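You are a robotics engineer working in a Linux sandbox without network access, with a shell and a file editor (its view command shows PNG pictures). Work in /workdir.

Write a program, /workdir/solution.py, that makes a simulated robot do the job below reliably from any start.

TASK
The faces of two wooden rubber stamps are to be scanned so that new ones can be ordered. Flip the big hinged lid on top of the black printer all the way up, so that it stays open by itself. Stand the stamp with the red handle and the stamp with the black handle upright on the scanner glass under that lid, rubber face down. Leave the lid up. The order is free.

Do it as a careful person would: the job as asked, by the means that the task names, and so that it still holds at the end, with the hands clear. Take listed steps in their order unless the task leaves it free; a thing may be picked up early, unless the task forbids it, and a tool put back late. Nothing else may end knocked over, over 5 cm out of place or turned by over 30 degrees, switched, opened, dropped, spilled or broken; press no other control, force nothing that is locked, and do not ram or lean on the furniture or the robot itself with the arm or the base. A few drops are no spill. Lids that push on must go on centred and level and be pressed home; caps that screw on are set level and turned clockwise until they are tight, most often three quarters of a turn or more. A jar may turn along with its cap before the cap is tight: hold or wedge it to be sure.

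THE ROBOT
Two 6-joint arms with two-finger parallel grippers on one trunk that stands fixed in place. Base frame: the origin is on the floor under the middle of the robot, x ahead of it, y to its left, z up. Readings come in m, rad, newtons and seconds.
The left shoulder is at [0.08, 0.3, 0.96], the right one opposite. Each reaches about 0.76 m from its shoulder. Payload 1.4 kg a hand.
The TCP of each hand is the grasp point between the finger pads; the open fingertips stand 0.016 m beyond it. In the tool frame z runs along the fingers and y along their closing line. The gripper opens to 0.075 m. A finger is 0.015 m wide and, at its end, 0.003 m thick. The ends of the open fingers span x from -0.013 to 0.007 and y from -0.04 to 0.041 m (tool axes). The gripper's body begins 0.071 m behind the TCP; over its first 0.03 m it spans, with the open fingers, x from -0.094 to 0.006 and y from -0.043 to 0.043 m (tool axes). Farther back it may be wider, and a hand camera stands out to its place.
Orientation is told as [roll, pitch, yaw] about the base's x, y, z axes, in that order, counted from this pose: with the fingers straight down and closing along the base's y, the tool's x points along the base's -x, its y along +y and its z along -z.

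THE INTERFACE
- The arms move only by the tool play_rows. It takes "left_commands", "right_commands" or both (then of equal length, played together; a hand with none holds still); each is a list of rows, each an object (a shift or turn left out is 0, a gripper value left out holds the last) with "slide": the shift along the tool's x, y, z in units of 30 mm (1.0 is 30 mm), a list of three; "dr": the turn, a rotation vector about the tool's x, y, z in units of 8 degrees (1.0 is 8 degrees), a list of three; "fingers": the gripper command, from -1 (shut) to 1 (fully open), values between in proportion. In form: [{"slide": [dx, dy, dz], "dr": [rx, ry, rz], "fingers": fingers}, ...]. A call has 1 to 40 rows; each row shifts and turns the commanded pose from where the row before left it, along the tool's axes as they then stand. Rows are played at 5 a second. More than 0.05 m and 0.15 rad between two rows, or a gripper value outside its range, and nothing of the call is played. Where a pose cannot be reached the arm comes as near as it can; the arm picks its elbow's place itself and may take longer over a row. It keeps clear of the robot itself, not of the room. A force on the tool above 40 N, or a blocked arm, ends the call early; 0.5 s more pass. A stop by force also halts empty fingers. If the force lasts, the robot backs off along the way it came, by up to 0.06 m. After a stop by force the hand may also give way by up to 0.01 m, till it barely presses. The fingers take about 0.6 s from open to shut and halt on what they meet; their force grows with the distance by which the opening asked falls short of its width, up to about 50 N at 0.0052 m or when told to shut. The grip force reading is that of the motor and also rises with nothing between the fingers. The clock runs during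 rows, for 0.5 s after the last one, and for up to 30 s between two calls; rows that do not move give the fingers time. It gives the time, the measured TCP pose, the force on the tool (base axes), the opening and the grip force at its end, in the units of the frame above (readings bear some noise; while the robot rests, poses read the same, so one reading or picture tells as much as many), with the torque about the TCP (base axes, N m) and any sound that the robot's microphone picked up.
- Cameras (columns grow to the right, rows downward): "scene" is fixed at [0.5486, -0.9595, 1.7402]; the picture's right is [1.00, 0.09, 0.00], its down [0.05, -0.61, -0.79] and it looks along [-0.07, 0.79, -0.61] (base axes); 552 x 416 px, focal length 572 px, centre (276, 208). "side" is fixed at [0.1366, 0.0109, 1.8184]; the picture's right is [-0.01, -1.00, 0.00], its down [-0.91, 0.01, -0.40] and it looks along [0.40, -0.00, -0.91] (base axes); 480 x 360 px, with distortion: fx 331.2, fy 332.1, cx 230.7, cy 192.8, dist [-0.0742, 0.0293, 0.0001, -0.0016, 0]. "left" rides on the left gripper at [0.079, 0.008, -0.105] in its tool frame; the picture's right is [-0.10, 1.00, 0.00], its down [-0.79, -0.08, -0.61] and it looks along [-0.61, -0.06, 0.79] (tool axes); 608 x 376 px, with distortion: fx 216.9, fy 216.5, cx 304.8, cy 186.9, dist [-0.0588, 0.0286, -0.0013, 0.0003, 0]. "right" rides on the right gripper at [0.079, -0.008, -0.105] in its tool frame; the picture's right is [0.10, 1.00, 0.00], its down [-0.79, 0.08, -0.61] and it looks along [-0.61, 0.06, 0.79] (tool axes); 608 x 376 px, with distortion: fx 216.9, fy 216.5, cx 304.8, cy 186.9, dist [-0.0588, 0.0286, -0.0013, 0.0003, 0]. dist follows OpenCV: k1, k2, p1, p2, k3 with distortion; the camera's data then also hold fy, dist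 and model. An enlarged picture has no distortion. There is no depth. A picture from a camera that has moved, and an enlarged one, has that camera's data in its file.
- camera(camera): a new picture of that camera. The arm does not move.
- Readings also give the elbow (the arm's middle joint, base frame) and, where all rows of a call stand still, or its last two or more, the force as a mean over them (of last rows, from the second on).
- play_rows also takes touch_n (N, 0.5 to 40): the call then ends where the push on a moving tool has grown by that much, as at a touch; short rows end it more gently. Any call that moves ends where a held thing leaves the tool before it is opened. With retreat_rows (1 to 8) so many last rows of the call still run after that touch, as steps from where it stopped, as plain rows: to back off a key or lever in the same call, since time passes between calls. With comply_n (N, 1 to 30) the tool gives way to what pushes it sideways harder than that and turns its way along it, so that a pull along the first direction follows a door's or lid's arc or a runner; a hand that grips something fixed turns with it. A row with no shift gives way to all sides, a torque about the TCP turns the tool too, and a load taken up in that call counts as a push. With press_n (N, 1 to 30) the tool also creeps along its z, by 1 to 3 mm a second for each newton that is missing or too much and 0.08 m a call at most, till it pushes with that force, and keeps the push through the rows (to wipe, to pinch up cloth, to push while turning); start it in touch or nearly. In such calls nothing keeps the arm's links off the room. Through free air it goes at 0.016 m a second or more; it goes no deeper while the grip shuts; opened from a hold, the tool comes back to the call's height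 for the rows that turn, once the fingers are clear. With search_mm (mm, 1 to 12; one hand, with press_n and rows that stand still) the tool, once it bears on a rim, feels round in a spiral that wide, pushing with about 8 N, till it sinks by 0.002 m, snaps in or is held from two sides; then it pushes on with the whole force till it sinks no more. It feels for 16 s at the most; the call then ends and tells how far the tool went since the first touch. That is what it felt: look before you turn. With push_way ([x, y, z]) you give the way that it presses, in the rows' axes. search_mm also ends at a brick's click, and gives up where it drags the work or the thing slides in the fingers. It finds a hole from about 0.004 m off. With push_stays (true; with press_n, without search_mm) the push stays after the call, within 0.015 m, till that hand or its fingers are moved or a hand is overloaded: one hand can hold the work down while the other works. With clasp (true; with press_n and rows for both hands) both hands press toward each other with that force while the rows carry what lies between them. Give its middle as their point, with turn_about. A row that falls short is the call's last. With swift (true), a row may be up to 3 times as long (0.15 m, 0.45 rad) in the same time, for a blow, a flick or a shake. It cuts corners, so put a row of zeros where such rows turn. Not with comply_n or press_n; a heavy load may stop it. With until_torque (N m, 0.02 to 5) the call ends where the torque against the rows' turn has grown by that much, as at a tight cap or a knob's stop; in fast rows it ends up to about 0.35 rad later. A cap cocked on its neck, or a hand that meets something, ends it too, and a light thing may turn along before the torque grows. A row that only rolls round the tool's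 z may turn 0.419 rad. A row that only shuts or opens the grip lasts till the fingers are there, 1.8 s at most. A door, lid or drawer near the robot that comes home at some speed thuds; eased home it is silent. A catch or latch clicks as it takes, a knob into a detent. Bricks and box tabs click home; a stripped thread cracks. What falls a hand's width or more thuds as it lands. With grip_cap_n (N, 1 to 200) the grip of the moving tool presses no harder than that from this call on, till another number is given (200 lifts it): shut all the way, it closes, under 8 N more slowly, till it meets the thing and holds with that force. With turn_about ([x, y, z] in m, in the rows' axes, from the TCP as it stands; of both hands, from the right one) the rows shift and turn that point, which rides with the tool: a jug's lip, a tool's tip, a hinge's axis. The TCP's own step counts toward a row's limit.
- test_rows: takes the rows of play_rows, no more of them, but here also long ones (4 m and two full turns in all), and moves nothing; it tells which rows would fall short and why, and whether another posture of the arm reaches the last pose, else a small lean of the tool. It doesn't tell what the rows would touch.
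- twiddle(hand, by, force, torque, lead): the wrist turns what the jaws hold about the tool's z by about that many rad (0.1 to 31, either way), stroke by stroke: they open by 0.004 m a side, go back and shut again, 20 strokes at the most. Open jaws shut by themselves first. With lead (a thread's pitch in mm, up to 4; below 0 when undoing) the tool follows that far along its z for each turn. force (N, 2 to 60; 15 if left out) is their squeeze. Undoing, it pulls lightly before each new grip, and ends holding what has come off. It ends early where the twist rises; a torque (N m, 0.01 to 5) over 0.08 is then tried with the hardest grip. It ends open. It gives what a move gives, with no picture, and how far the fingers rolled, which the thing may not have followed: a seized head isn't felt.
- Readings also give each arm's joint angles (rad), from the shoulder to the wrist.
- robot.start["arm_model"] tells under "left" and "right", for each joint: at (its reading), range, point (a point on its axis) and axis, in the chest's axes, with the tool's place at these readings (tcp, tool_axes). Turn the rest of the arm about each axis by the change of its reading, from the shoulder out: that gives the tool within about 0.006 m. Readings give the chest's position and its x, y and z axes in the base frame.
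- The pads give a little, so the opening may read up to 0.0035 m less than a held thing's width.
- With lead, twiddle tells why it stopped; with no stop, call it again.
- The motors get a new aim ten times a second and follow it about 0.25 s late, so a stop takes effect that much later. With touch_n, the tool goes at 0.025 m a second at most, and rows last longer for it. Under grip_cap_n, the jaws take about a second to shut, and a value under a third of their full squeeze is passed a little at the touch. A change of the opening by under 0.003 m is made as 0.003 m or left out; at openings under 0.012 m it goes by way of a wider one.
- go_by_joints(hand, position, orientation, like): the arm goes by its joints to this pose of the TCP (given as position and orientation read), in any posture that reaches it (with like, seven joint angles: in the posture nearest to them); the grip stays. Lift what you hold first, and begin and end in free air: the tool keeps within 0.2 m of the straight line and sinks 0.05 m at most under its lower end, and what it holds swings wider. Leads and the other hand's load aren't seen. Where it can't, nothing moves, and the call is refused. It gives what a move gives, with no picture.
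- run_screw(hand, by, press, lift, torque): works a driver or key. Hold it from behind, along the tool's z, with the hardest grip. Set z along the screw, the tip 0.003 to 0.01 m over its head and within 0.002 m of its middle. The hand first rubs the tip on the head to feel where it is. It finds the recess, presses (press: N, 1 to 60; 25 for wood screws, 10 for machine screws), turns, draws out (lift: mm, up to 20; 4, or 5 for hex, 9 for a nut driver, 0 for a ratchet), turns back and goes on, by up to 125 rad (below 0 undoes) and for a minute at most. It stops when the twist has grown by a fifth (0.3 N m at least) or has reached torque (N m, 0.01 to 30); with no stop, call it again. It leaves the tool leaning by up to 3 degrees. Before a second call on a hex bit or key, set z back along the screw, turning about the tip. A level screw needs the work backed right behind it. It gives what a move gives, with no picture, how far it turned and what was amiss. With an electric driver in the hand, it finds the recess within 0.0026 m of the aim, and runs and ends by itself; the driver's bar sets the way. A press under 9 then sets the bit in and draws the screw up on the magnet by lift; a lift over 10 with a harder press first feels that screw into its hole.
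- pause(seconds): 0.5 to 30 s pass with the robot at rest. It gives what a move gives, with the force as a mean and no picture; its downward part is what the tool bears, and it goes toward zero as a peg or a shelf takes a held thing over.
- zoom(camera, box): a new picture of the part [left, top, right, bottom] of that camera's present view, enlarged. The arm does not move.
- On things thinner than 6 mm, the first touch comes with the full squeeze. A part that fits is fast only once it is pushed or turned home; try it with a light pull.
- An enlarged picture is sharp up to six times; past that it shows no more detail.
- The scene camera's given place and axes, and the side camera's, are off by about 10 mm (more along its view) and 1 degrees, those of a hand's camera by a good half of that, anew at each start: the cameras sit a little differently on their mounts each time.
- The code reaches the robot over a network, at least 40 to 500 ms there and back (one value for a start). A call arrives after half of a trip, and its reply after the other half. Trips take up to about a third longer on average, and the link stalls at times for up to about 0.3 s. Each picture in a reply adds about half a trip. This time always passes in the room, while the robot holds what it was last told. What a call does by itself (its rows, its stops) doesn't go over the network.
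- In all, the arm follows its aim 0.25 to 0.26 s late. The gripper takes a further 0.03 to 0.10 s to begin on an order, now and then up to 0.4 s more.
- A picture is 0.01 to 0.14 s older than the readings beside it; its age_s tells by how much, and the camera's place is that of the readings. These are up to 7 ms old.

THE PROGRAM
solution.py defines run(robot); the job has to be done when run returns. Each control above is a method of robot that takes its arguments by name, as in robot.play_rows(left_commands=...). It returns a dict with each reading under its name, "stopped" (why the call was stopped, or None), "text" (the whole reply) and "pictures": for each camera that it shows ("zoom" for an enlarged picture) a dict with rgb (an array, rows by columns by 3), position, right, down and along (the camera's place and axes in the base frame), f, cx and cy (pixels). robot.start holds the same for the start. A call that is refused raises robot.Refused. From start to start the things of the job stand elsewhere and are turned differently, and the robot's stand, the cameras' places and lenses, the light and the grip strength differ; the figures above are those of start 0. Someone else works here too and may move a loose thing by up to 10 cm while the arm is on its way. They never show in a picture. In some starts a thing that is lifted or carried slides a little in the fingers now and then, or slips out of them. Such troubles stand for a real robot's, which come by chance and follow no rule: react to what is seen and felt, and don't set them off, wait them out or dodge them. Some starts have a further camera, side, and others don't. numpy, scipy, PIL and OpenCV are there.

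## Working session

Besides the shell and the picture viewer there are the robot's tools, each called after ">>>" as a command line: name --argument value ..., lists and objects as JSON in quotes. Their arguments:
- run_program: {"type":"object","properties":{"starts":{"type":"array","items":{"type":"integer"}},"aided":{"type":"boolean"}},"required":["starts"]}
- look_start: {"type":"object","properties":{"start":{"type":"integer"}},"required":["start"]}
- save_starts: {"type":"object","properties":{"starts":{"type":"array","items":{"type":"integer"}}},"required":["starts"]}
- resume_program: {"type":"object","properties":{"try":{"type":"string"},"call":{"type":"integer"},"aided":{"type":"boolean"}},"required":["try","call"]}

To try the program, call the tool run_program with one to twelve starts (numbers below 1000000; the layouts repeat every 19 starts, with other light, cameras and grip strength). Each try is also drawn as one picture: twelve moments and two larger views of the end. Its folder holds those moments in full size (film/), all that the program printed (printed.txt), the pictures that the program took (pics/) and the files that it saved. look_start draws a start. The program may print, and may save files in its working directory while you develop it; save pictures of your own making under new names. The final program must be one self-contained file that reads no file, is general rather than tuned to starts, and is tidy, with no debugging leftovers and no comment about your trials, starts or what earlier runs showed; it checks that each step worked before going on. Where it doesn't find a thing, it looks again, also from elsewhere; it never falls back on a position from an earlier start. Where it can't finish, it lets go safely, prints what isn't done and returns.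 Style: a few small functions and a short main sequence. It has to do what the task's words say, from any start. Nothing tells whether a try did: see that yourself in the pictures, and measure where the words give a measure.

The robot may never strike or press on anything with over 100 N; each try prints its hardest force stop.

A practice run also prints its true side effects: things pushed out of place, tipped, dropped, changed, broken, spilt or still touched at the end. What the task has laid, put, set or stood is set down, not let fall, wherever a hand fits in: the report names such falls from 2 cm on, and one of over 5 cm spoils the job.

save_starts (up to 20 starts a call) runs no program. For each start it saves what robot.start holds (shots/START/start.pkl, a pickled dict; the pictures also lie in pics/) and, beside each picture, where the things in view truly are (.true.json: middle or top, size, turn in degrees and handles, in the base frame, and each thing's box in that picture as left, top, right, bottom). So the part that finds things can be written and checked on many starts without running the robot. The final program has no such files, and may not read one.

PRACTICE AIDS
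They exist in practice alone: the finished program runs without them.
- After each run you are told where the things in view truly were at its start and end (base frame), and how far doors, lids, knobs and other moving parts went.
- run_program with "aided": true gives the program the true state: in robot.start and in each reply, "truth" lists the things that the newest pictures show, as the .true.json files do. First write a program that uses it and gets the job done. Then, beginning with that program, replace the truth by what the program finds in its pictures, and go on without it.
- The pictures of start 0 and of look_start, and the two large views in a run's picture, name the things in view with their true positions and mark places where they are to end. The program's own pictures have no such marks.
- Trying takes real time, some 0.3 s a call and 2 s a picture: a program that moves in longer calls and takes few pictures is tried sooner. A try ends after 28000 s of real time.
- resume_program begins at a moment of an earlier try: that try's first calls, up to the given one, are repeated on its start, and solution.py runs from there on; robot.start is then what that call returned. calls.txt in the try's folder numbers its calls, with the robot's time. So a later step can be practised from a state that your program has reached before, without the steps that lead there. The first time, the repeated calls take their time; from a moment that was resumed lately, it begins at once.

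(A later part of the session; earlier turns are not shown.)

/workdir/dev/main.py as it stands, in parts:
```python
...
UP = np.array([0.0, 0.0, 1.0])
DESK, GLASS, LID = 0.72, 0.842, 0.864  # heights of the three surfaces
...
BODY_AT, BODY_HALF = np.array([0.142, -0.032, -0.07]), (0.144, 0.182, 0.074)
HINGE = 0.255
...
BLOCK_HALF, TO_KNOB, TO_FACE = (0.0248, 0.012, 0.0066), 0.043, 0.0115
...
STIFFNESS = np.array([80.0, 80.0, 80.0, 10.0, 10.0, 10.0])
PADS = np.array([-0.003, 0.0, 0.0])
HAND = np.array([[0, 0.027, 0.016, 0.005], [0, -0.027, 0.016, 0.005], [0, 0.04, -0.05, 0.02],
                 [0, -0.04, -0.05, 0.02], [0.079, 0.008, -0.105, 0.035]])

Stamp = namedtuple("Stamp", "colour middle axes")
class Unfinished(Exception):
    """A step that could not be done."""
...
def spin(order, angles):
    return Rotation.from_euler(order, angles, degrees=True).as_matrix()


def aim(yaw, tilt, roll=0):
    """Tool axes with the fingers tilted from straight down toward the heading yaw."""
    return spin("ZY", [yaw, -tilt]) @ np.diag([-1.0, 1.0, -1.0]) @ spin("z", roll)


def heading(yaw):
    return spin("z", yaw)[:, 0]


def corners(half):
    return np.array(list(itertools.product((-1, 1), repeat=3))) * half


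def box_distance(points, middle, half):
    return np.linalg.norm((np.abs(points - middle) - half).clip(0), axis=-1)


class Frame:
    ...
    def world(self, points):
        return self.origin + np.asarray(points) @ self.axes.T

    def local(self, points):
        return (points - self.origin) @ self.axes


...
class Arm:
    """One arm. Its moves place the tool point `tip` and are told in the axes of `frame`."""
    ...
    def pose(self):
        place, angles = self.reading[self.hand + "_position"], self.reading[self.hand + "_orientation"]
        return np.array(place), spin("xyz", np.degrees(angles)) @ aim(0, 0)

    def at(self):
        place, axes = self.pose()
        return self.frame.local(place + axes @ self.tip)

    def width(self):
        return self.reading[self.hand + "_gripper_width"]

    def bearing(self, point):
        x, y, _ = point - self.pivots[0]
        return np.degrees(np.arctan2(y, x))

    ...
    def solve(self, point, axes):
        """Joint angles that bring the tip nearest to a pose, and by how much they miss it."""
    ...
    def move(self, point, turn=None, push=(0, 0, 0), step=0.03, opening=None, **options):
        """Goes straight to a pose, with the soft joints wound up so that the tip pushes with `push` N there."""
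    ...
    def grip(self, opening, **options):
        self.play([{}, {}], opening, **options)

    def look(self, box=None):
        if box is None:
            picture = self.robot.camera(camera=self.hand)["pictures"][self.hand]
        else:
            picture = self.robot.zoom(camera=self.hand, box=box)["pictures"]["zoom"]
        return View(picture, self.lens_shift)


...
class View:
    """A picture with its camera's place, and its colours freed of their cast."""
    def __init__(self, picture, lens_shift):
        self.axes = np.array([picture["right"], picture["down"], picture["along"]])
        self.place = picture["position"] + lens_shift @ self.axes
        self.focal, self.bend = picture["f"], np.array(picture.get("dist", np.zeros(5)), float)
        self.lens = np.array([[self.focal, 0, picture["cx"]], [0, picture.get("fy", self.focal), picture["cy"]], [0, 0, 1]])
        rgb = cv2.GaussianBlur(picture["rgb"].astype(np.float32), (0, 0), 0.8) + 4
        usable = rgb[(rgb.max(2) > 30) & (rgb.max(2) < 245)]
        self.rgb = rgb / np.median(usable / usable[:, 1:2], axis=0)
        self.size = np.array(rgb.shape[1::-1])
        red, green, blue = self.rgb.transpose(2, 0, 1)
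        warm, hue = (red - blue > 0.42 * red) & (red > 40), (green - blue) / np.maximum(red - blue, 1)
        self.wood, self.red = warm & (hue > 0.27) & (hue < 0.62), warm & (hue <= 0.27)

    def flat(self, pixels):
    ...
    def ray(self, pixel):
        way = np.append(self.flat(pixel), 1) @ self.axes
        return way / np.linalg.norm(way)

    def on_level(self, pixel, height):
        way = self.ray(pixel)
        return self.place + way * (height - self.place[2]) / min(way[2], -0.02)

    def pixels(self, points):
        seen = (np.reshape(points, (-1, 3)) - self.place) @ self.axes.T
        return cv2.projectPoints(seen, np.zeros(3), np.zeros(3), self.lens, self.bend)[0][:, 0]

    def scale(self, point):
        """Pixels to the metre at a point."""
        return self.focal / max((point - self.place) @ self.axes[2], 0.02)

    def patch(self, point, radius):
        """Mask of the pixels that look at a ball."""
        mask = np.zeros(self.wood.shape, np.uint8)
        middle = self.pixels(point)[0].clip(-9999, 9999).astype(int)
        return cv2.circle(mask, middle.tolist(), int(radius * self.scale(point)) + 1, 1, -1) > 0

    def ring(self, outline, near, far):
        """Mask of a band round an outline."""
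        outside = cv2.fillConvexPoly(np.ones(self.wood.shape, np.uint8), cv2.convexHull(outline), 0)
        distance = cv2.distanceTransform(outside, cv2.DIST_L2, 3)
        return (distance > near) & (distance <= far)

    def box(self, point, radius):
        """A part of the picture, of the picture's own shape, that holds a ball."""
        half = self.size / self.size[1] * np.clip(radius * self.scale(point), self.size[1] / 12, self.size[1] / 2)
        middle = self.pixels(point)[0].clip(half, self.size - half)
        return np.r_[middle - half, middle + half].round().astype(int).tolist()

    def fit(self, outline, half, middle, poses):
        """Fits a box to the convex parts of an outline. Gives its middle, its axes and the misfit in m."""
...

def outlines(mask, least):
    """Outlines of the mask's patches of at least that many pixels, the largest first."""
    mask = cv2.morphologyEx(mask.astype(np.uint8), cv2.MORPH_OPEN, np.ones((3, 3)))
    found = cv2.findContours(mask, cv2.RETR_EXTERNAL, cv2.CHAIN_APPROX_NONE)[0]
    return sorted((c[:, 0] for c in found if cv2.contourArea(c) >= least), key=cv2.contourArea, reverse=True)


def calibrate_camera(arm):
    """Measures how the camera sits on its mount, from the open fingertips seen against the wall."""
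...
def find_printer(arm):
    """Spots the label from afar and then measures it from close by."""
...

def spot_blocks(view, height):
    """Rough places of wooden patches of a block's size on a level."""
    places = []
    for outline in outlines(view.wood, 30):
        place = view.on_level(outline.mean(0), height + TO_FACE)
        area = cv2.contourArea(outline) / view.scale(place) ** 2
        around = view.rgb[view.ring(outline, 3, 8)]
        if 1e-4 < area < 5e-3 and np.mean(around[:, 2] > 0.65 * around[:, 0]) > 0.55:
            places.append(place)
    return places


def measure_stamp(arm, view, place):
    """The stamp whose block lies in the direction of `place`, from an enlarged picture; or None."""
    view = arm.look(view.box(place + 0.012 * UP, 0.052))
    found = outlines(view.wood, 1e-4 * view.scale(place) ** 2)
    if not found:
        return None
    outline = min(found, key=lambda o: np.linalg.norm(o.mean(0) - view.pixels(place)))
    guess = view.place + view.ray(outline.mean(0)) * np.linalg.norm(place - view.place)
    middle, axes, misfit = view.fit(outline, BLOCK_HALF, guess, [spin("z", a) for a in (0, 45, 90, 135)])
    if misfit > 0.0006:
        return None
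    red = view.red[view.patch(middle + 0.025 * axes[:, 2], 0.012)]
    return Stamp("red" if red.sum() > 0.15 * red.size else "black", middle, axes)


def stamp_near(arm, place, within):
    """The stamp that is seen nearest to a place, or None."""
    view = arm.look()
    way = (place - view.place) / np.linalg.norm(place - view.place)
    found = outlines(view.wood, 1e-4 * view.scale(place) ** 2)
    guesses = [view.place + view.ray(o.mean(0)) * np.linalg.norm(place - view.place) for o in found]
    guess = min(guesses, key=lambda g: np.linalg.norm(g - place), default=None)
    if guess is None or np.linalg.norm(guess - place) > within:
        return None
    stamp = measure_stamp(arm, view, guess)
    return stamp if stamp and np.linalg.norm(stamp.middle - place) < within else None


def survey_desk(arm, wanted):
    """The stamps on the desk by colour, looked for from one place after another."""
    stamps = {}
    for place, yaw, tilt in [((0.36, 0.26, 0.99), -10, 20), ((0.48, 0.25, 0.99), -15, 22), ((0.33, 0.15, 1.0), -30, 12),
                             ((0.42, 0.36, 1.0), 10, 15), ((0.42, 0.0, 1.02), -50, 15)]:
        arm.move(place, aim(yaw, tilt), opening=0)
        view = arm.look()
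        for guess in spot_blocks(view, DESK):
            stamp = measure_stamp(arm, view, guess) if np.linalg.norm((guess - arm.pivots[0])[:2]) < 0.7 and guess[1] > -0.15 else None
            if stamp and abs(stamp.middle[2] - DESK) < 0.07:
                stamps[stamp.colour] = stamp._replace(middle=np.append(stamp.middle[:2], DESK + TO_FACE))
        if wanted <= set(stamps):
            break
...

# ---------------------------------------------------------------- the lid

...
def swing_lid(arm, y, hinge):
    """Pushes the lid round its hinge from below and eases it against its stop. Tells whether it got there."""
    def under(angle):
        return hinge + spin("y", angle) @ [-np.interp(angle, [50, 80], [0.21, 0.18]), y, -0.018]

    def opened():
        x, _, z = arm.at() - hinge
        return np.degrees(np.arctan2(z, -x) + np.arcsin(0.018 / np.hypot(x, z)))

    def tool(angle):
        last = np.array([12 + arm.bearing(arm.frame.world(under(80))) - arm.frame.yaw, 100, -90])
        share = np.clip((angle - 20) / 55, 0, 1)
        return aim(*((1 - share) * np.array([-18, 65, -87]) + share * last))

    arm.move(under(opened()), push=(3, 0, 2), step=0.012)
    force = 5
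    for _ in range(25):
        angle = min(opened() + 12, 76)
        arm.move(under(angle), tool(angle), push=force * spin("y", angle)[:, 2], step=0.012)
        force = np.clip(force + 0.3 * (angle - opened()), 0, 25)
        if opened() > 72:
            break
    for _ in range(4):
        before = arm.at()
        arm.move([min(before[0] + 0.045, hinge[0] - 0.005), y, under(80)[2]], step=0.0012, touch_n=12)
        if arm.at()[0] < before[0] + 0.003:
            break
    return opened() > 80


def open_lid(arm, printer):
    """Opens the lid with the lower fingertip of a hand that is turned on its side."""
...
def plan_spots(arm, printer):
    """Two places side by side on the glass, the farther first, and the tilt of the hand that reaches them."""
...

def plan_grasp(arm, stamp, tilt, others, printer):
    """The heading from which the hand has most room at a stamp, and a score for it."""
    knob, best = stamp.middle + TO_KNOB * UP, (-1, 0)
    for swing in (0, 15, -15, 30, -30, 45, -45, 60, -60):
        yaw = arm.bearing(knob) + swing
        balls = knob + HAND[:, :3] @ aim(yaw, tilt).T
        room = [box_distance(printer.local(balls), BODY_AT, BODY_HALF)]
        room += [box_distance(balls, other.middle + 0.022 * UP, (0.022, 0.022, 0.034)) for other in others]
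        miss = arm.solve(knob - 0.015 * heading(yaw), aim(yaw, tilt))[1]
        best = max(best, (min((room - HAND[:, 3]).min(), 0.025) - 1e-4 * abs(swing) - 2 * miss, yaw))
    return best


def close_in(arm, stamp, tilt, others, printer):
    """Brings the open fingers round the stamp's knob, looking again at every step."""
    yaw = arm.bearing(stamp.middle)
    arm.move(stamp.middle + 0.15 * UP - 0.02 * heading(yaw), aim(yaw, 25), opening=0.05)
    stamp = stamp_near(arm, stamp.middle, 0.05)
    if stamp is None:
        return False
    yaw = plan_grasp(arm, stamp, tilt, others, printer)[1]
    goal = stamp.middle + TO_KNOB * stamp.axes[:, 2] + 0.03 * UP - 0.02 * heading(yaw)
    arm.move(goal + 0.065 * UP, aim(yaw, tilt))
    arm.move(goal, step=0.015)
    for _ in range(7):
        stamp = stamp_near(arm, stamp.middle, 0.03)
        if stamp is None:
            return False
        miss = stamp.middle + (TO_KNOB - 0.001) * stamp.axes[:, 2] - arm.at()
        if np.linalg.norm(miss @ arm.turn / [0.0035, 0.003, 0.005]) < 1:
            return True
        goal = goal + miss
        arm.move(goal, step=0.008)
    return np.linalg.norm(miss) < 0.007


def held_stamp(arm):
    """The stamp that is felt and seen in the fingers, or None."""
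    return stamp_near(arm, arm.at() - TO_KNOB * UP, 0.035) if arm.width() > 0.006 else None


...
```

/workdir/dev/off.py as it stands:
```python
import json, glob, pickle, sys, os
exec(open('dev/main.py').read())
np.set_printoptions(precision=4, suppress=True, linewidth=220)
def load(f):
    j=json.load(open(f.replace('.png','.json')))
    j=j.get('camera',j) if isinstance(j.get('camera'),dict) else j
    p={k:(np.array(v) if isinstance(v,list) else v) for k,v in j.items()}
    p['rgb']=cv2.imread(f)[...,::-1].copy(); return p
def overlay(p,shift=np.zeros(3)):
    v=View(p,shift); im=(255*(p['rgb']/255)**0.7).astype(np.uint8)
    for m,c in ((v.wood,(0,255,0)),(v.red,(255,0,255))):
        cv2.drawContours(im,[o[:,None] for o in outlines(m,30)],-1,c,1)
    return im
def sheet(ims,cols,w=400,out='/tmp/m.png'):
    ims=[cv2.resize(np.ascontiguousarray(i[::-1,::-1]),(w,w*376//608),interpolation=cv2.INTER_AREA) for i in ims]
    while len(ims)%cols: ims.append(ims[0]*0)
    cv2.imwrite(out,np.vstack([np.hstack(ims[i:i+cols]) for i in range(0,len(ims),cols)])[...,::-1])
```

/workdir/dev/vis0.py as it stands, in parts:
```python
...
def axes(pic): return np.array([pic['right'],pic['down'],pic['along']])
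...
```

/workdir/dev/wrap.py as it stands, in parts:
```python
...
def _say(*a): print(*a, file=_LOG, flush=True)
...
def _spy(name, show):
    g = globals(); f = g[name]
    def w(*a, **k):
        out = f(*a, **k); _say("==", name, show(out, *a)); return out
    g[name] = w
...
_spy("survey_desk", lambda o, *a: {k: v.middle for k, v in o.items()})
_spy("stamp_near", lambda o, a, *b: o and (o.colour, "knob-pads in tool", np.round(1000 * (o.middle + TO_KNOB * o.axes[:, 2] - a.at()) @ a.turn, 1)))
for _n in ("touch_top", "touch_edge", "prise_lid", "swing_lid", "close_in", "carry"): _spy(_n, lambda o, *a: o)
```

View /tmp/m.png

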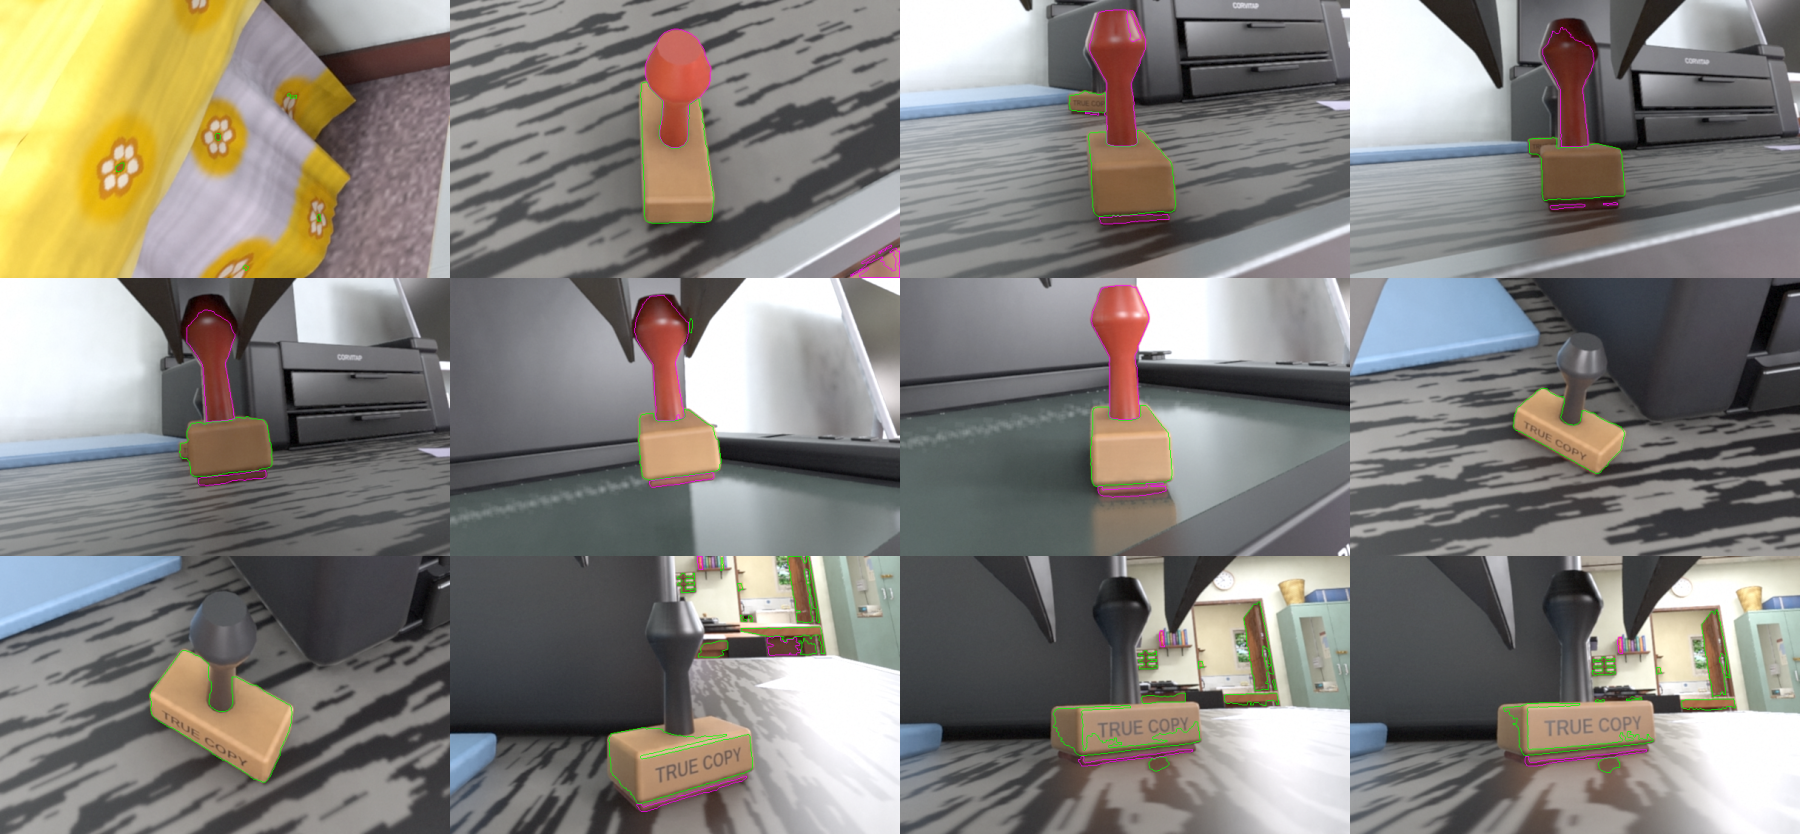

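```bash
cd /workdir; for s in 0 2; do grep "^touch_edge\|^prise\|^swing" runs/020_start$s/log.txt | sed 's/| paid.*//; s/w 0.0[0-9]*//' | cut -c1-170 | tail -$((s==0?26:22)); echo; done
```

```text
touch_edge:396 t30 [-0.0216 -0.0657 -0.0094] e [-1.8  0.1  2.1] [ 0. -0. -0.] F [-3. -1.  1.]   lid -0.0 piv [0.789, -0.102] 
touch_edge:396 t31 [-0.0177 -0.0654 -0.0085] e [-2.   0.3  3. ] [ 0. -1. -0.] F [-6. -4.  2.]   lid -0.0 piv [0.789, -0.102] 
touch_edge:396 t32 [-0.0136 -0.0657 -0.0089] e [-1.9  0.   2.6] [ 0. -1. -0.] F [-5. -3.  1.]   lid -0.0 piv [0.789, -0.102] 
touch_edge:396 t34 [-0.009  -0.0657 -0.0083] e [-1.4  0.   3.2] [ 0. -1. -0.] F [-4. -2.  2.]   lid -0.0 piv [0.789, -0.102] 
touch_edge:396 t35 [-0.0083 -0.0662 -0.0099] e [-4.4 -0.4  1.7] [-0. -0. -0.] F [-6. -2.  0.]   lid -0.0 piv [0.789, -0.102] 
touch_edge:396 t36 [-0.0078 -0.0678 -0.0149] e [-7.3 -1.4 -3.2] [-1.  1. -0.] F [-6. -2.  2.]   lid -0.0 piv [0.789, -0.102] 
prise_lid:404 t39 [-0.0056 -0.0665 -0.0209] e [-4.7  0.9 31.6] [-3. -3. -3.] F [-9.  2. 10.]   lid -0.0 piv [0.789, -0.102] 
prise_lid:407 t42 [-0.0045 -0.0668 -0.0184] e [-15.4  -5.3  -7.9] [-6.  2. -2.] F [-8.  1.  0.]   lid 0.0 piv [0.789, -0.102] 
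prise_lid:411 t44 [-0.0047 -0.0675 -0.0165] e [-20.4  -6.  -34.1] [-6.  7. -0.] F [-5.  3. -5.]   lid 0.0 piv [0.789, -0.102] 
prise_lid:411 t45 [-0.0043 -0.0679 -0.0157] e [-21.7  -6.2 -44.7] [-6.  9.  0.] F [-6.  0. -6.]   lid 0.0 piv [0.789, -0.102] 
prise_lid:411 t47 [-0.0041 -0.0678 -0.0151] e [-23.7  -6.  -54.5] [-6. 10.  1.] F [-5.  1. -8.]   lid 0.0 piv [0.789, -0.102] 
prise_lid:411 t48 [-0.0041 -0.068  -0.0145] e [-25.5  -5.8 -64.1] [-7. 12.  1.] F [-6. -0. -9.]   lid 0.0 piv [0.789, -0.102] 
prise_lid:411 t49 [-0.004  -0.0681 -0.0141] e [-26.8  -5.5 -73.9] [-7. 13.  2.] F [ -5.   2. -11.]   lid 0.1 piv [0.789, -0.102] 
prise_lid:411 t50 [-0.0038 -0.0681 -0.0134] e [-27.7  -4.9 -83.2] [-8. 15.  3.] F [ -4.   3. -11.]   lid 0.1 piv [0.789, -0.102] 
prise_lid:411 t52 [-0.0038 -0.0681 -0.0128] e [-28.7  -4.2 -92.8] [-8. 17.  3.] F [ -5.   2. -14.]   lid 0.1 piv [0.789, -0.102] 
prise_lid:411 t53 [-0.0035 -0.0683 -0.0122] e [ -29.    -3.6 -102.3] [-9. 18.  4.] F [ -6.   1. -15.]   lid 0.2 piv [0.789, -0.102] 
prise_lid:411 t54 [-0.0034 -0.0685 -0.0113] e [ -29.5   -2.7 -111.6] [-9. 20.  5.] F [ -6.   1. -16.]   lid 0.2 piv [0.789, -0.102] 
prise_lid:411 t55 [ 0.0122 -0.0698  0.0478] e [-20.6  -3.3 -66. ] [-8. 13.  1.] F [-10.  -0.  -6.]   lid 15.4 piv [0.794, -0.102] 
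swing_lid:430 t57 [ 0.0181 -0.0689  0.0524] e [-31.1  -1.7 -10.1] [-7.  6. -1.] F [-20.  -2.   4.]   lid 17.2 piv [0.798, -0.102] 
swing_lid:434 t59 [ 0.0285 -0.0683  0.0794] e [-32.5   0.9 -50.2] [-9. 12. -1.] F [-19.   2.   3.]   lid 23.1 piv [0.798, -0.102] 
swing_lid:434 t61 [ 0.0704 -0.0667  0.1222] e [ -6.3  -0.1 -47.2] [-4.  8. -1.] F [ 0.  4. -2.]   lid 37.5 piv [0.798, -0.102] 
swing_lid:434 t62 [ 0.1038 -0.0667  0.1619] e [ -1.2   2.7 -40.3] [-2.  7. -1.] F [-2.  2. -2.]   lid 51.1 piv [0.798, -0.102] 
swing_lid:434 t64 [ 0.1465 -0.0671  0.1935] e [ -3.    5.5 -10.7] [-0.  2.  1.] F [-7. -1.  1.]   lid 66.0 piv [0.798, -0.102] 
swing_lid:434 t66 [ 0.1822 -0.0678  0.2079] e [-6.2  6.7 16. ] [-0. -2.  1.] F [-10.  -1.   2.]   lid 76.7 piv [0.798, -0.102] 
swing_lid:440 t74 [ 0.2219 -0.0667  0.2152] e [-8.  -1.  36.5] [ 1. -6. -0.] F [-9. -1.  2.]   lid 87.8 piv [0.798, -0.102] 
swing_lid:440 t75 [ 0.2218 -0.0663  0.2173] e [-23.3  -0.7  38.3] [ 1. -7. -0.] F [-2. -1. -0.]  stopped in row 3 (right hand): the force on the tool changed by as much a

touch_edge:396 t32 [ 0.0027 -0.0844 -0.0134] e [-1.6  0.5  3.8] [ 0. -1. -0.] F [-3.  1. -1.]   lid -0.0 piv [0.839, -0.152] 
touch_edge:396 t33 [ 0.0031 -0.0849 -0.0176] e [-4.7  0.4 -0.3] [-0.  0. -0.] F [-6. -2.  1.]   lid -0.0 piv [0.839, -0.152] 
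touch_edge:396 t34 [ 0.0029 -0.0869 -0.0221] e [-8.2 -1.  -4.7] [-1.  2. -0.] F [-7. -2.  1.]   lid -0.0 piv [0.839, -0.152] 
prise_lid:404 t37 [ 0.0065 -0.0857 -0.0266] e [-3.1  1.  31.6] [-3. -3. -3.] F [-11.  -0.  11.]   lid -0.0 piv [0.839, -0.152] 
prise_lid:407 t40 [ 0.0073 -0.0857 -0.0243] e [-16.6  -6.3 -11.5] [-5.  4. -3.] F [-4.  4.  0.]   lid 0.0 piv [0.839, -0.152] 
prise_lid:411 t42 [ 0.0071 -0.086  -0.0229] e [-22.9  -5.6 -42.6] [-5.  9. -1.] F [-5.  1. -3.]   lid 0.0 piv [0.839, -0.152] 
prise_lid:411 t43 [ 0.007  -0.0865 -0.0224] e [-25.1  -5.8 -54.9] [-5. 11. -0.] F [-7.  1. -3.]   lid 0.0 piv [0.839, -0.152] 
prise_lid:411 t44 [ 0.0074 -0.0864 -0.0217] e [-26.9  -5.4 -66.1] [-5. 13. -0.] F [-7.  1. -8.]   lid 0.0 piv [0.839, -0.152] 
prise_lid:411 t45 [ 0.0076 -0.0864 -0.0213] e [-28.9  -5.  -78. ] [-6. 15.  0.] F [-6.  1. -7.]   lid 0.1 piv [0.839, -0.152] 
prise_lid:411 t46 [ 0.0076 -0.0865 -0.0206] e [-30.6  -4.5 -89.2] [-6. 17.  1.] F [ -7.  -1. -11.]   lid 0.1 piv [0.839, -0.152] 
prise_lid:411 t47 [ 0.0077 -0.0866 -0.0201] e [ -31.6   -3.8 -100.9] [-6. 18.  1.] F [ -8.  -0. -10.]   lid 0.1 piv [0.839, -0.152] 
prise_lid:411 t48 [ 0.008  -0.0867 -0.0192] e [ -32.3   -3.  -112. ] [-7. 20.  2.] F [ -9.  -0. -13.]   lid 0.1 piv [0.839, -0.152] 
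prise_lid:411 t49 [ 0.0078 -0.0869 -0.0186] e [ -33.1   -2.1 -123.9] [-7. 22.  2.] F [-10.  -1. -13.]   lid 0.3 piv [0.839, -0.152] 
prise_lid:411 t50 [ 0.0225 -0.0897  0.0509] e [-24.7  -4.  -67.7] [-6. 14. -2.] F [-19.  -2.  -3.]   lid 16.9 piv [0.846, -0.151] 
swing_lid:430 t51 [ 0.0324 -0.0897  0.0646] e [-30.4  -2.6  -3.4] [-6.  6. -3.] F [-23.  -2.   3.]   lid 21.5 piv [0.846, -0.151] 
swing_lid:434 t54 [ 0.0702 -0.0878  0.0992] e [-10.8  -2.4 -47.9] [-3.  9. -1.] F [-1.  1. -5.]   lid 32.5 piv [0.846, -0.151] 
swing_lid:434 t55 [ 0.0993 -0.0862  0.1338] e [ -2.5  -0.1 -49.2] [-2.  8. -1.] F [ 6.  4. -3.]   lid 44.5 piv [0.846, -0.151] 
swing_lid:434 t56 [ 0.1322 -0.0845  0.1641] e [ -2.5   3.5 -34.5] [-1.  7. -0.] F [-13.  -3.  -1.]   lid 56.6 piv [0.846, -0.151] 
swing_lid:434 t58 [ 0.1747 -0.083   0.1892] e [-0.9  7.5 -5.1] [-0.  2.  1.] F [-6.  1. -0.]   lid 70.2 piv [0.846, -0.151] 
swing_lid:434 t59 [ 0.1942 -0.0823  0.1958] e [-2.3  8.9 10. ] [-0. -1.  1.] F [-12.  -0.   1.]   lid 75.8 piv [0.846, -0.151] 
swing_lid:440 t67 [ 0.2345 -0.0798  0.2042] e [-6.4  5.3 31.7] [-0. -5.  0.] F [-18.  -1.   1.]   lid 87.1 piv [0.846, -0.151] 
swing_lid:440 t69 [ 0.2373 -0.0788  0.2065] e [-17.7   6.7  33.7] [-0. -5.  0.] F [-3.  0.  0.]  stopped in row 5 (right hand): the force on the tool changed by as much a
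```

```bash
cd /workdir; python - <<'E'
s=open('dev/main.py').read()
s=s.replace('''        warm, hue = (red - blue > 0.42 * red) & (red > 40), (green - blue) / np.maximum(red - blue, 1)
        self.wood, self.red = warm & (hue > 0.27) & (hue < 0.62), warm & (hue <= 0.27)
''','''        warmth, hue = (red - blue) / (red + 5), (green - blue) / np.maximum(red - blue, 1)
        self.woodiness = ((warmth - 0.2) / 0.3).clip(0, 1) * (hue > 0.27) * (hue < 0.62) * (red > 30)
        self.wood, self.red = self.woodiness > 0.62, (warmth > 0.39) & (hue <= 0.27) & (red > 30)
''')
s=s.replace('''

def outlines(mask, least):''','''
    def match(self, half, middle, axes, reach):
        """Shifts a box to where its outline lies best on the wood's. Gives its middle and a score up to 1."""
        margin = int(reach * self.scale(middle))
        wood, best = np.pad(self.woodiness.astype(np.float32), margin), (-1, middle)
        for share in 1 + np.linspace(-1, 1, 11) * reach / np.linalg.norm(middle - self.place):
            place = self.place + share * (middle - self.place)
            hull = cv2.convexHull((16 * self.pixels(place + corners(half) @ axes.T)).astype(np.int32))
            shape = cv2.dilate(cv2.fillConvexPoly(np.zeros(self.wood.shape, np.float32), hull, 1, shift=4), None)
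            edge = shape - cv2.GaussianBlur(shape, (0, 0), 4)
            _, score, _, shift = cv2.minMaxLoc(cv2.matchTemplate(wood, edge / (edge.clip(0).sum() + 1), cv2.TM_CCORR))
            if score > best[0]:
                best = score, place + (np.array(shift) - margin) @ self.axes[:2] / self.scale(place)
        return best[::-1]


def outlines(mask, least):''')
open('dev/main.py','w').write(s)
E
cat > /tmp/a.py <<'E'
exec(open('dev/off.py').read())
import re,time
for run,shift,idx in (('020_start0',[2.1,5,-5.9],[(68,[73,76,80,85]),(98,[102,106,109,114])]),('020_start2',[2.5,5.2,-1.2],[(69,[73,77,81]),(104,[107,112,115,118,121,125,128]),(143,[147,150,154,158])])):
    shift=np.array(shift)/1000
    for a,bs in idx:
        v=View(load(f'runs/{run}/pics/{a:03d}_zoom.png'),shift); o=outlines(v.wood,2000)[0]
        m,ax,e=v.fit(o,BLOCK_HALF,v.on_level(o.mean(0),DESK+TO_FACE),[spin('z',k) for k in (0,45,90,135)])
        print(run,a,m,ax[:,2].round(2),round(e*1000,2),'self',v.match(BLOCK_HALF,m,ax,0.005))
        for b in bs:
            v=View(load(f'runs/{run}/pics/{b:03d}_zoom.png'),shift); t=time.time()
            m1,s1=v.match(BLOCK_HALF,m,ax,0.03); m2,s2=v.match(BLOCK_HALF,m1,ax,0.006)
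            print('    ',b,m1,round(s1,2),m2,round(s2,2),round(time.time()-t,2))
E
python /tmp/a.py
```

```text
020_start0 68 [0.404  0.2686 0.7372] [-0.    0.09  1.  ] 0.2 self (array([0.4035, 0.2687, 0.7381]), 0.5393397808074951)
     73 [0.4047 0.273  0.7382] 0.52 [0.4015 0.2735 0.7398] 0.54 0.15
     76 [0.4049 0.2743 0.7377] 0.53 [0.4026 0.2747 0.7382] 0.54 0.15
     80 [0.4049 0.2746 0.7377] 0.51 [0.4027 0.275  0.7382] 0.53 0.15
     85 [0.4325 0.2758 0.7497] 0.29 [0.4383 0.2766 0.7467] 0.3 0.15
020_start0 98 [0.4032 0.2715 0.7371] [0.   0.07 1.  ] 0.21 self (array([0.4021, 0.2716, 0.7388]), 0.5414125919342041)
     102 [0.4037 0.2753 0.738 ] 0.55 [0.4005 0.2758 0.7399] 0.58 0.15
     106 [0.4039 0.2766 0.7375] 0.53 [0.4005 0.2774 0.7387] 0.58 0.15
     109 [0.404  0.2773 0.7373] 0.53 [0.4006 0.2778 0.7385] 0.59 0.14
     114 [0.4153 0.279  0.7566] 0.31 [0.4093 0.2763 0.7574] 0.37 0.14
020_start2 69 [0.4204 0.151  0.7387] [-0.01 -0.03  1.  ] 0.14 self (array([0.4199, 0.1513, 0.7395]), 0.5916005373001099)
     73 [0.4135 0.1505 0.7409] 0.55 [0.4139 0.1513 0.7407] 0.59 0.15
     77 [0.4168 0.1439 0.739 ] 0.61 [0.4146 0.1476 0.7395] 0.68 0.16
     81 [0.4045 0.1568 0.7609] 0.31 [0.4065 0.1553 0.7646] 0.28 0.15
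020_start2 104 [0.5935 0.0742 0.7358] [-0.05 -0.02  1.  ] 0.2 self (array([0.5967, 0.0721, 0.7326]), 0.7220601439476013)
     107 [0.6044 0.0691 0.737 ] 0.62 [0.6026 0.0701 0.74  ] 0.64 0.16
     112 [0.6035 0.0648 0.7365] 0.42 [0.603  0.0647 0.7362] 0.49 0.15
     115 [0.5994 0.0636 0.7382] 0.36 [0.5994 0.0634 0.7376] 0.35 0.17
     118 [0.5992 0.0637 0.7389] 0.4 [0.5974 0.0695 0.7389] 0.43 0.16
     121 [0.5988 0.0696 0.7393] 0.39 [0.5978 0.073  0.7391] 0.45 0.15
     125 [0.5995 0.0638 0.7395] 0.38 [0.5976 0.0696 0.7393] 0.43 0.15
     128 [0.5986 0.0697 0.7399] 0.34 [0.5977 0.0731 0.7397] 0.44 0.15
020_start2 143 [0.602  0.07   0.7401] [-0.05 -0.03  1.  ] 0.22 self (array([0.602 , 0.07  , 0.7401]), 0.6482855081558228)
     147 [0.6009 0.0753 0.7407] 0.46 [0.6031 0.0695 0.738 ] 0.47 0.15
     150 [0.6015 0.0756 0.7392] 0.42 [0.597  0.0729 0.739 ] 0.42 0.15
     154 [0.6019 0.0756 0.7393] 0.45 [0.5972 0.073  0.7391] 0.47 0.15
     158 [0.5914 0.0498 0.7521] 0.44 [0.5966 0.0558 0.7511] 0.29 0.15
```

```bash
cd /workdir; python - <<'E'
s=open('dev/main.py').read()
a=s.index('def spot_blocks'); b=s.index('# ---------------------------------------------------------------- the lid')
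s=s[:a]+'''def measure_stamp(arm, view, place):
    """The stamp whose block lies in the direction of `place`, from an enlarged picture; or None."""
    view = arm.look(view.box(place + 0.012 * UP, 0.052))
    found = outlines(view.wood, 1e-4 * view.scale(place) ** 2)
    if not found:
        return None
    outline = min(found, key=lambda o: np.linalg.norm(o.mean(0) - view.pixels(place)))
    guess = view.place + view.ray(outline.mean(0)) * np.linalg.norm(place - view.place)
    middle, axes, misfit = view.fit(outline, BLOCK_HALF, guess, [spin("z", a) for a in (0, 45, 90, 135)])
    if misfit > 0.0005:
        return None
    red = view.red[view.patch(middle + 0.025 * axes[:, 2], 0.012)]
    return Stamp("red" if red.sum() > 0.15 * red.size else "black", middle, axes)


def stamps_in_view(arm, place, within):
    """The stamps that are seen near a place and on its level, the nearest first."""
    view, stamps = arm.look(), []
    for outline in outlines(view.wood, 30):
        guess = view.on_level(outline.mean(0), place[2])
        area = cv2.contourArea(outline) / view.scale(guess) ** 2
        around = view.rgb[view.ring(outline, 3, 8)]
        if np.linalg.norm(guess - place) < within and 1e-4 < area < 5e-3 and np.mean(around[:, 2] > 0.65 * around[:, 0]) > 0.55:
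            stamps.append(measure_stamp(arm, view, guess))
    stamps = [s for s in stamps if s and abs(s.middle[2] - place[2]) < 0.06]
    return sorted(stamps, key=lambda s: np.linalg.norm(s.middle - place))


def follow(arm, stamp):
    """Finds a stamp again close to where it is expected, whatever lies behind it; or None."""
    view = arm.look(arm.look().box(stamp.middle + 0.012 * UP, 0.052))
    middle, _ = view.match(BLOCK_HALF, stamp.middle, stamp.axes, 0.02)
    middle, score = view.match(BLOCK_HALF, middle, stamp.axes, 0.006)
    return stamp._replace(middle=middle) if score > 0.3 else None


def survey_desk(arm, wanted):
    """The stamps on the desk by colour, looked for from one place after another."""
    stamps = {}
    for place, yaw, tilt in [((0.36, 0.26, 0.99), -10, 20), ((0.48, 0.25, 0.99), -15, 22), ((0.33, 0.15, 1.0), -30, 12),
                             ((0.42, 0.36, 1.0), 10, 15), ((0.42, 0.0, 1.02), -50, 15)]:
        arm.move(place, aim(yaw, tilt), opening=0)
        for stamp in stamps_in_view(arm, np.array([0.5, 0.18, DESK + TO_FACE]), 0.36):
            stamps[stamp.colour] = stamp._replace(middle=np.append(stamp.middle[:2], DESK + TO_FACE))
        if wanted <= set(stamps):
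            break
    return stamps


def survey_glass(arm, printer, spots):
    """The stamps that stand on the glass, by colour."""
    place = np.mean(spots, axis=0) + TO_FACE * UP
    yaw = arm.bearing(place)
    arm.move(place - 0.11 * heading(yaw) + 0.18 * UP, aim(yaw, 33), opening=0)
    return {s.colour: s for s in stamps_in_view(arm, place, 0.2)}


def lid_stands(arm, printer):
    """Whether the upright lid is seen, dark before the wall."""
    upper = printer.world([HINGE - 0.02, 0.08, 0.18])
    arm.move([0.42, 0.28, 1.05], aim(arm.bearing(upper) + 18, 58), opening=0)
    view = arm.look()
    return np.median(view.rgb[view.patch(upper, 0.02)]) < 0.5 * np.percentile(view.rgb, 70)


'''+s[b:]
s=s.replace('''    arm.move(under(opened()), push=(3, 0, 2), step=0.012)
''','''    arm.move(arm.at(), aim(-18, 80, -87), push=(4, 0, 2), step=0.012)
    arm.move(under(opened()), push=(2, 0, 1), step=0.012)
''').replace("np.array([-18, 65, -87]) + share","np.array([-18, 80, -87]) + share")
s=s.replace('''[0, 0.027, 0.016, 0.005], [0, -0.027, 0.016, 0.005], [0, 0.04, -0.05, 0.02],
                 [0, -0.04, -0.05, 0.02], [0.079, 0.008, -0.105, 0.035]])''','''[0, 0.025, 0.016, 0.01], [0, -0.025, 0.016, 0.01], [0, 0.035, -0.05, 0.028],
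                 [0, -0.035, -0.05, 0.028], [0.079, 0.008, -0.105, 0.05]])''')
a=s.index('def plan_grasp')
s=s[:a]+'''def plan_grasp(arm, stamp, tilt, others, printer):
    """A score for the room that the hand has at a stamp, and the heading that gives it most."""
    knob, best = stamp.middle + TO_KNOB * UP, (-1, 0)
    for swing in (0, 12, -12, 24, -24, 36, -36, 48, -48, 60, -60):
        yaw = arm.bearing(knob) + swing
        balls = knob + HAND[:, :3] @ aim(yaw, tilt).T
        room = [box_distance(printer.local(balls), BODY_AT, BODY_HALF)]
        room += [box_distance(balls, other.middle + 0.022 * UP, (0.022, 0.022, 0.034)) for other in others]
        miss = arm.solve(knob - 0.015 * heading(yaw), aim(yaw, tilt))[1]
        best = max(best, (min((room - HAND[:, 3]).min(), 0) - 1e-4 * abs(swing) - 2 * miss, yaw))
    return best


def close_in(arm, stamp, tilt, others, printer):
    """Brings the open fingers round a stamp's knob, looking again at every step. Gives the stamp, or None."""
    yaw = arm.bearing(stamp.middle)
    arm.move(stamp.middle + 0.15 * UP - 0.02 * heading(yaw), aim(yaw, 25), opening=OPEN)
    stamp = next(iter(stamps_in_view(arm, stamp.middle, 0.05)), None)
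    if stamp is None:
        return None
    yaw = plan_grasp(arm, stamp, tilt, others, printer)[1]
    back = 0.03 * UP - 0.02 * heading(yaw)
    goal = stamp.middle + TO_KNOB * stamp.axes[:, 2] + back
    arm.move(goal + 2 * back, aim(yaw, tilt))
    arm.move(goal, step=0.015)
    for slack in (0, 1, 1, 1.3, 1.6, 2):
        stamp = follow(arm, stamp)
        if stamp is None:
            return None
        miss = stamp.middle + (TO_KNOB - 0.001) * stamp.axes[:, 2] - arm.at()
        if np.linalg.norm(miss @ arm.turn / [0.0035, 0.003, 0.006]) < slack:
            return stamp
        goal = goal + miss
        arm.move(goal + back, step=0.015)
        arm.move(goal, step=0.01)
    return None


def set_down(arm, spot):
    """Lowers the held stamp until the surface bears it."""
    goal = spot + (TO_KNOB + TO_FACE + 0.018) * UP
    arm.move(goal, step=0.008)
    free = arm.at()[2] - goal[2]
    for _ in range(12):
        goal = goal - 0.005 * UP
        arm.move(goal, step=0.005)
        if arm.at()[2] - goal[2] > max(free, 0.004) + 0.007:
            break
    arm.move(goal + 0.004 * UP)


def carry(arm, stamp, spot, tilt):
    """Takes the stamp between the fingers to a spot on the glass and stands it there."""
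    arm.grip(0, grip_cap_n=25)
    yaw, start, axes = arm.bearing(spot), arm.at(), arm.pose()[1]
    over = spot + (TO_KNOB + TO_FACE + 0.04) * UP
    rise = np.append((start - 0.02 * heading(arm.bearing(start)))[:2], over[2] + 0.01)
    for point, turn in [(start + 0.03 * UP, None), (rise, None), (over - 0.09 * heading(yaw) + 0.01 * UP, aim(yaw, tilt)), (over, None)]:
        if arm.width() < 0.006:
            return
        arm.move(point, turn, step=0.015)
        change = arm.pose()[1] @ axes.T
        follow(arm, stamp._replace(middle=arm.at() + change @ (stamp.middle - start), axes=change @ stamp.axes))
    if arm.width() > 0.006:
        set_down(arm, spot)


def withdraw(arm):
    """Opens the fingers and takes the hand up and away."""
    back = heading(arm.bearing(arm.at()))
    arm.grip(OPEN)
    arm.move(arm.at() + 0.05 * UP - 0.025 * back, step=0.01)
    arm.move(np.append(arm.at()[:2], 1.0) - 0.03 * back)


def place_stamps(arm, printer):
    spots, tilt = plan_spots(arm, printer)
    placed = {}
    for _ in range(6):
        stamps = survey_desk(arm, {"red", "black"} - set(placed))
        if not stamps:
            break
        others = {c: [s for s in stamps.values() if s.colour != c] for c in stamps}
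        colour = max(stamps, key=lambda c: plan_grasp(arm, stamps[c], tilt, others[c], printer))
        stamp = close_in(arm, stamps[colour], tilt, others[colour], printer)
        if stamp:
            carry(arm, stamp, spots[len(placed)], tilt)
        withdraw(arm)
        if stamp:
            placed = survey_glass(arm, printer, spots)
        if len(placed) == 2:
            return
    raise Unfinished("not on the glass: the stamp with the " + " and the ".join({"red", "black"} - set(placed)) + " handle")


def run(robot):
    left, right = Arm(robot, "left"), Arm(robot, "right")
    try:
        calibrate_camera(left)
        printer = find_printer(left)
        left.move([0.36, 0.3, 1.0], aim(-10, 20))
        open_lid(right, printer)
        lid_stands(left, printer)
        place_stamps(left, printer)
    except Unfinished as reason:
        print("Not done:", reason)
    left.move([0.38, 0.3, 1.02], aim(0, 30))
'''
s=s.replace('''PADS = np.array([-0.003, 0.0, 0.0])
''','''PADS, OPEN = np.array([-0.003, 0.0, 0.0]), 0.046
''')
open('dev/main.py','w').write(s)
w=open('dev/wrap.py').read()
a=w.index('_spy("stamp_near"')
w=w[:a]+'''_spy("survey_glass", lambda o, *a: {k: v.middle for k, v in o.items()})
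_spy("follow", lambda o, a, s: o and (o.colour, "shift", np.round(1000 * (o.middle - s.middle), 1), "knob-pads in tool", np.round(1000 * (o.middle + TO_KNOB * o.axes[:, 2] - a.at()) @ a.turn, 1)))
_match = View.match
def _logged_match(self, half, middle, axes, reach):
    m, sc = _match(self, half, middle, axes, reach)
    if reach < 0.01: _say("   match", m, round(sc, 2))
    return m, sc
View.match = _logged_match
for _n in ("touch_top", "touch_edge", "prise_lid", "swing_lid", "lid_stands"): _spy(_n, lambda o, *a: o)
_spy("close_in", lambda o, *a: bool(o))
'''
open('dev/wrap.py','w').write(w)
E
cat dev/main.py dev/wrap.py > solution.py; python -c "import ast;ast.parse(open('solution.py').read())"
```

```text
(no output)
```

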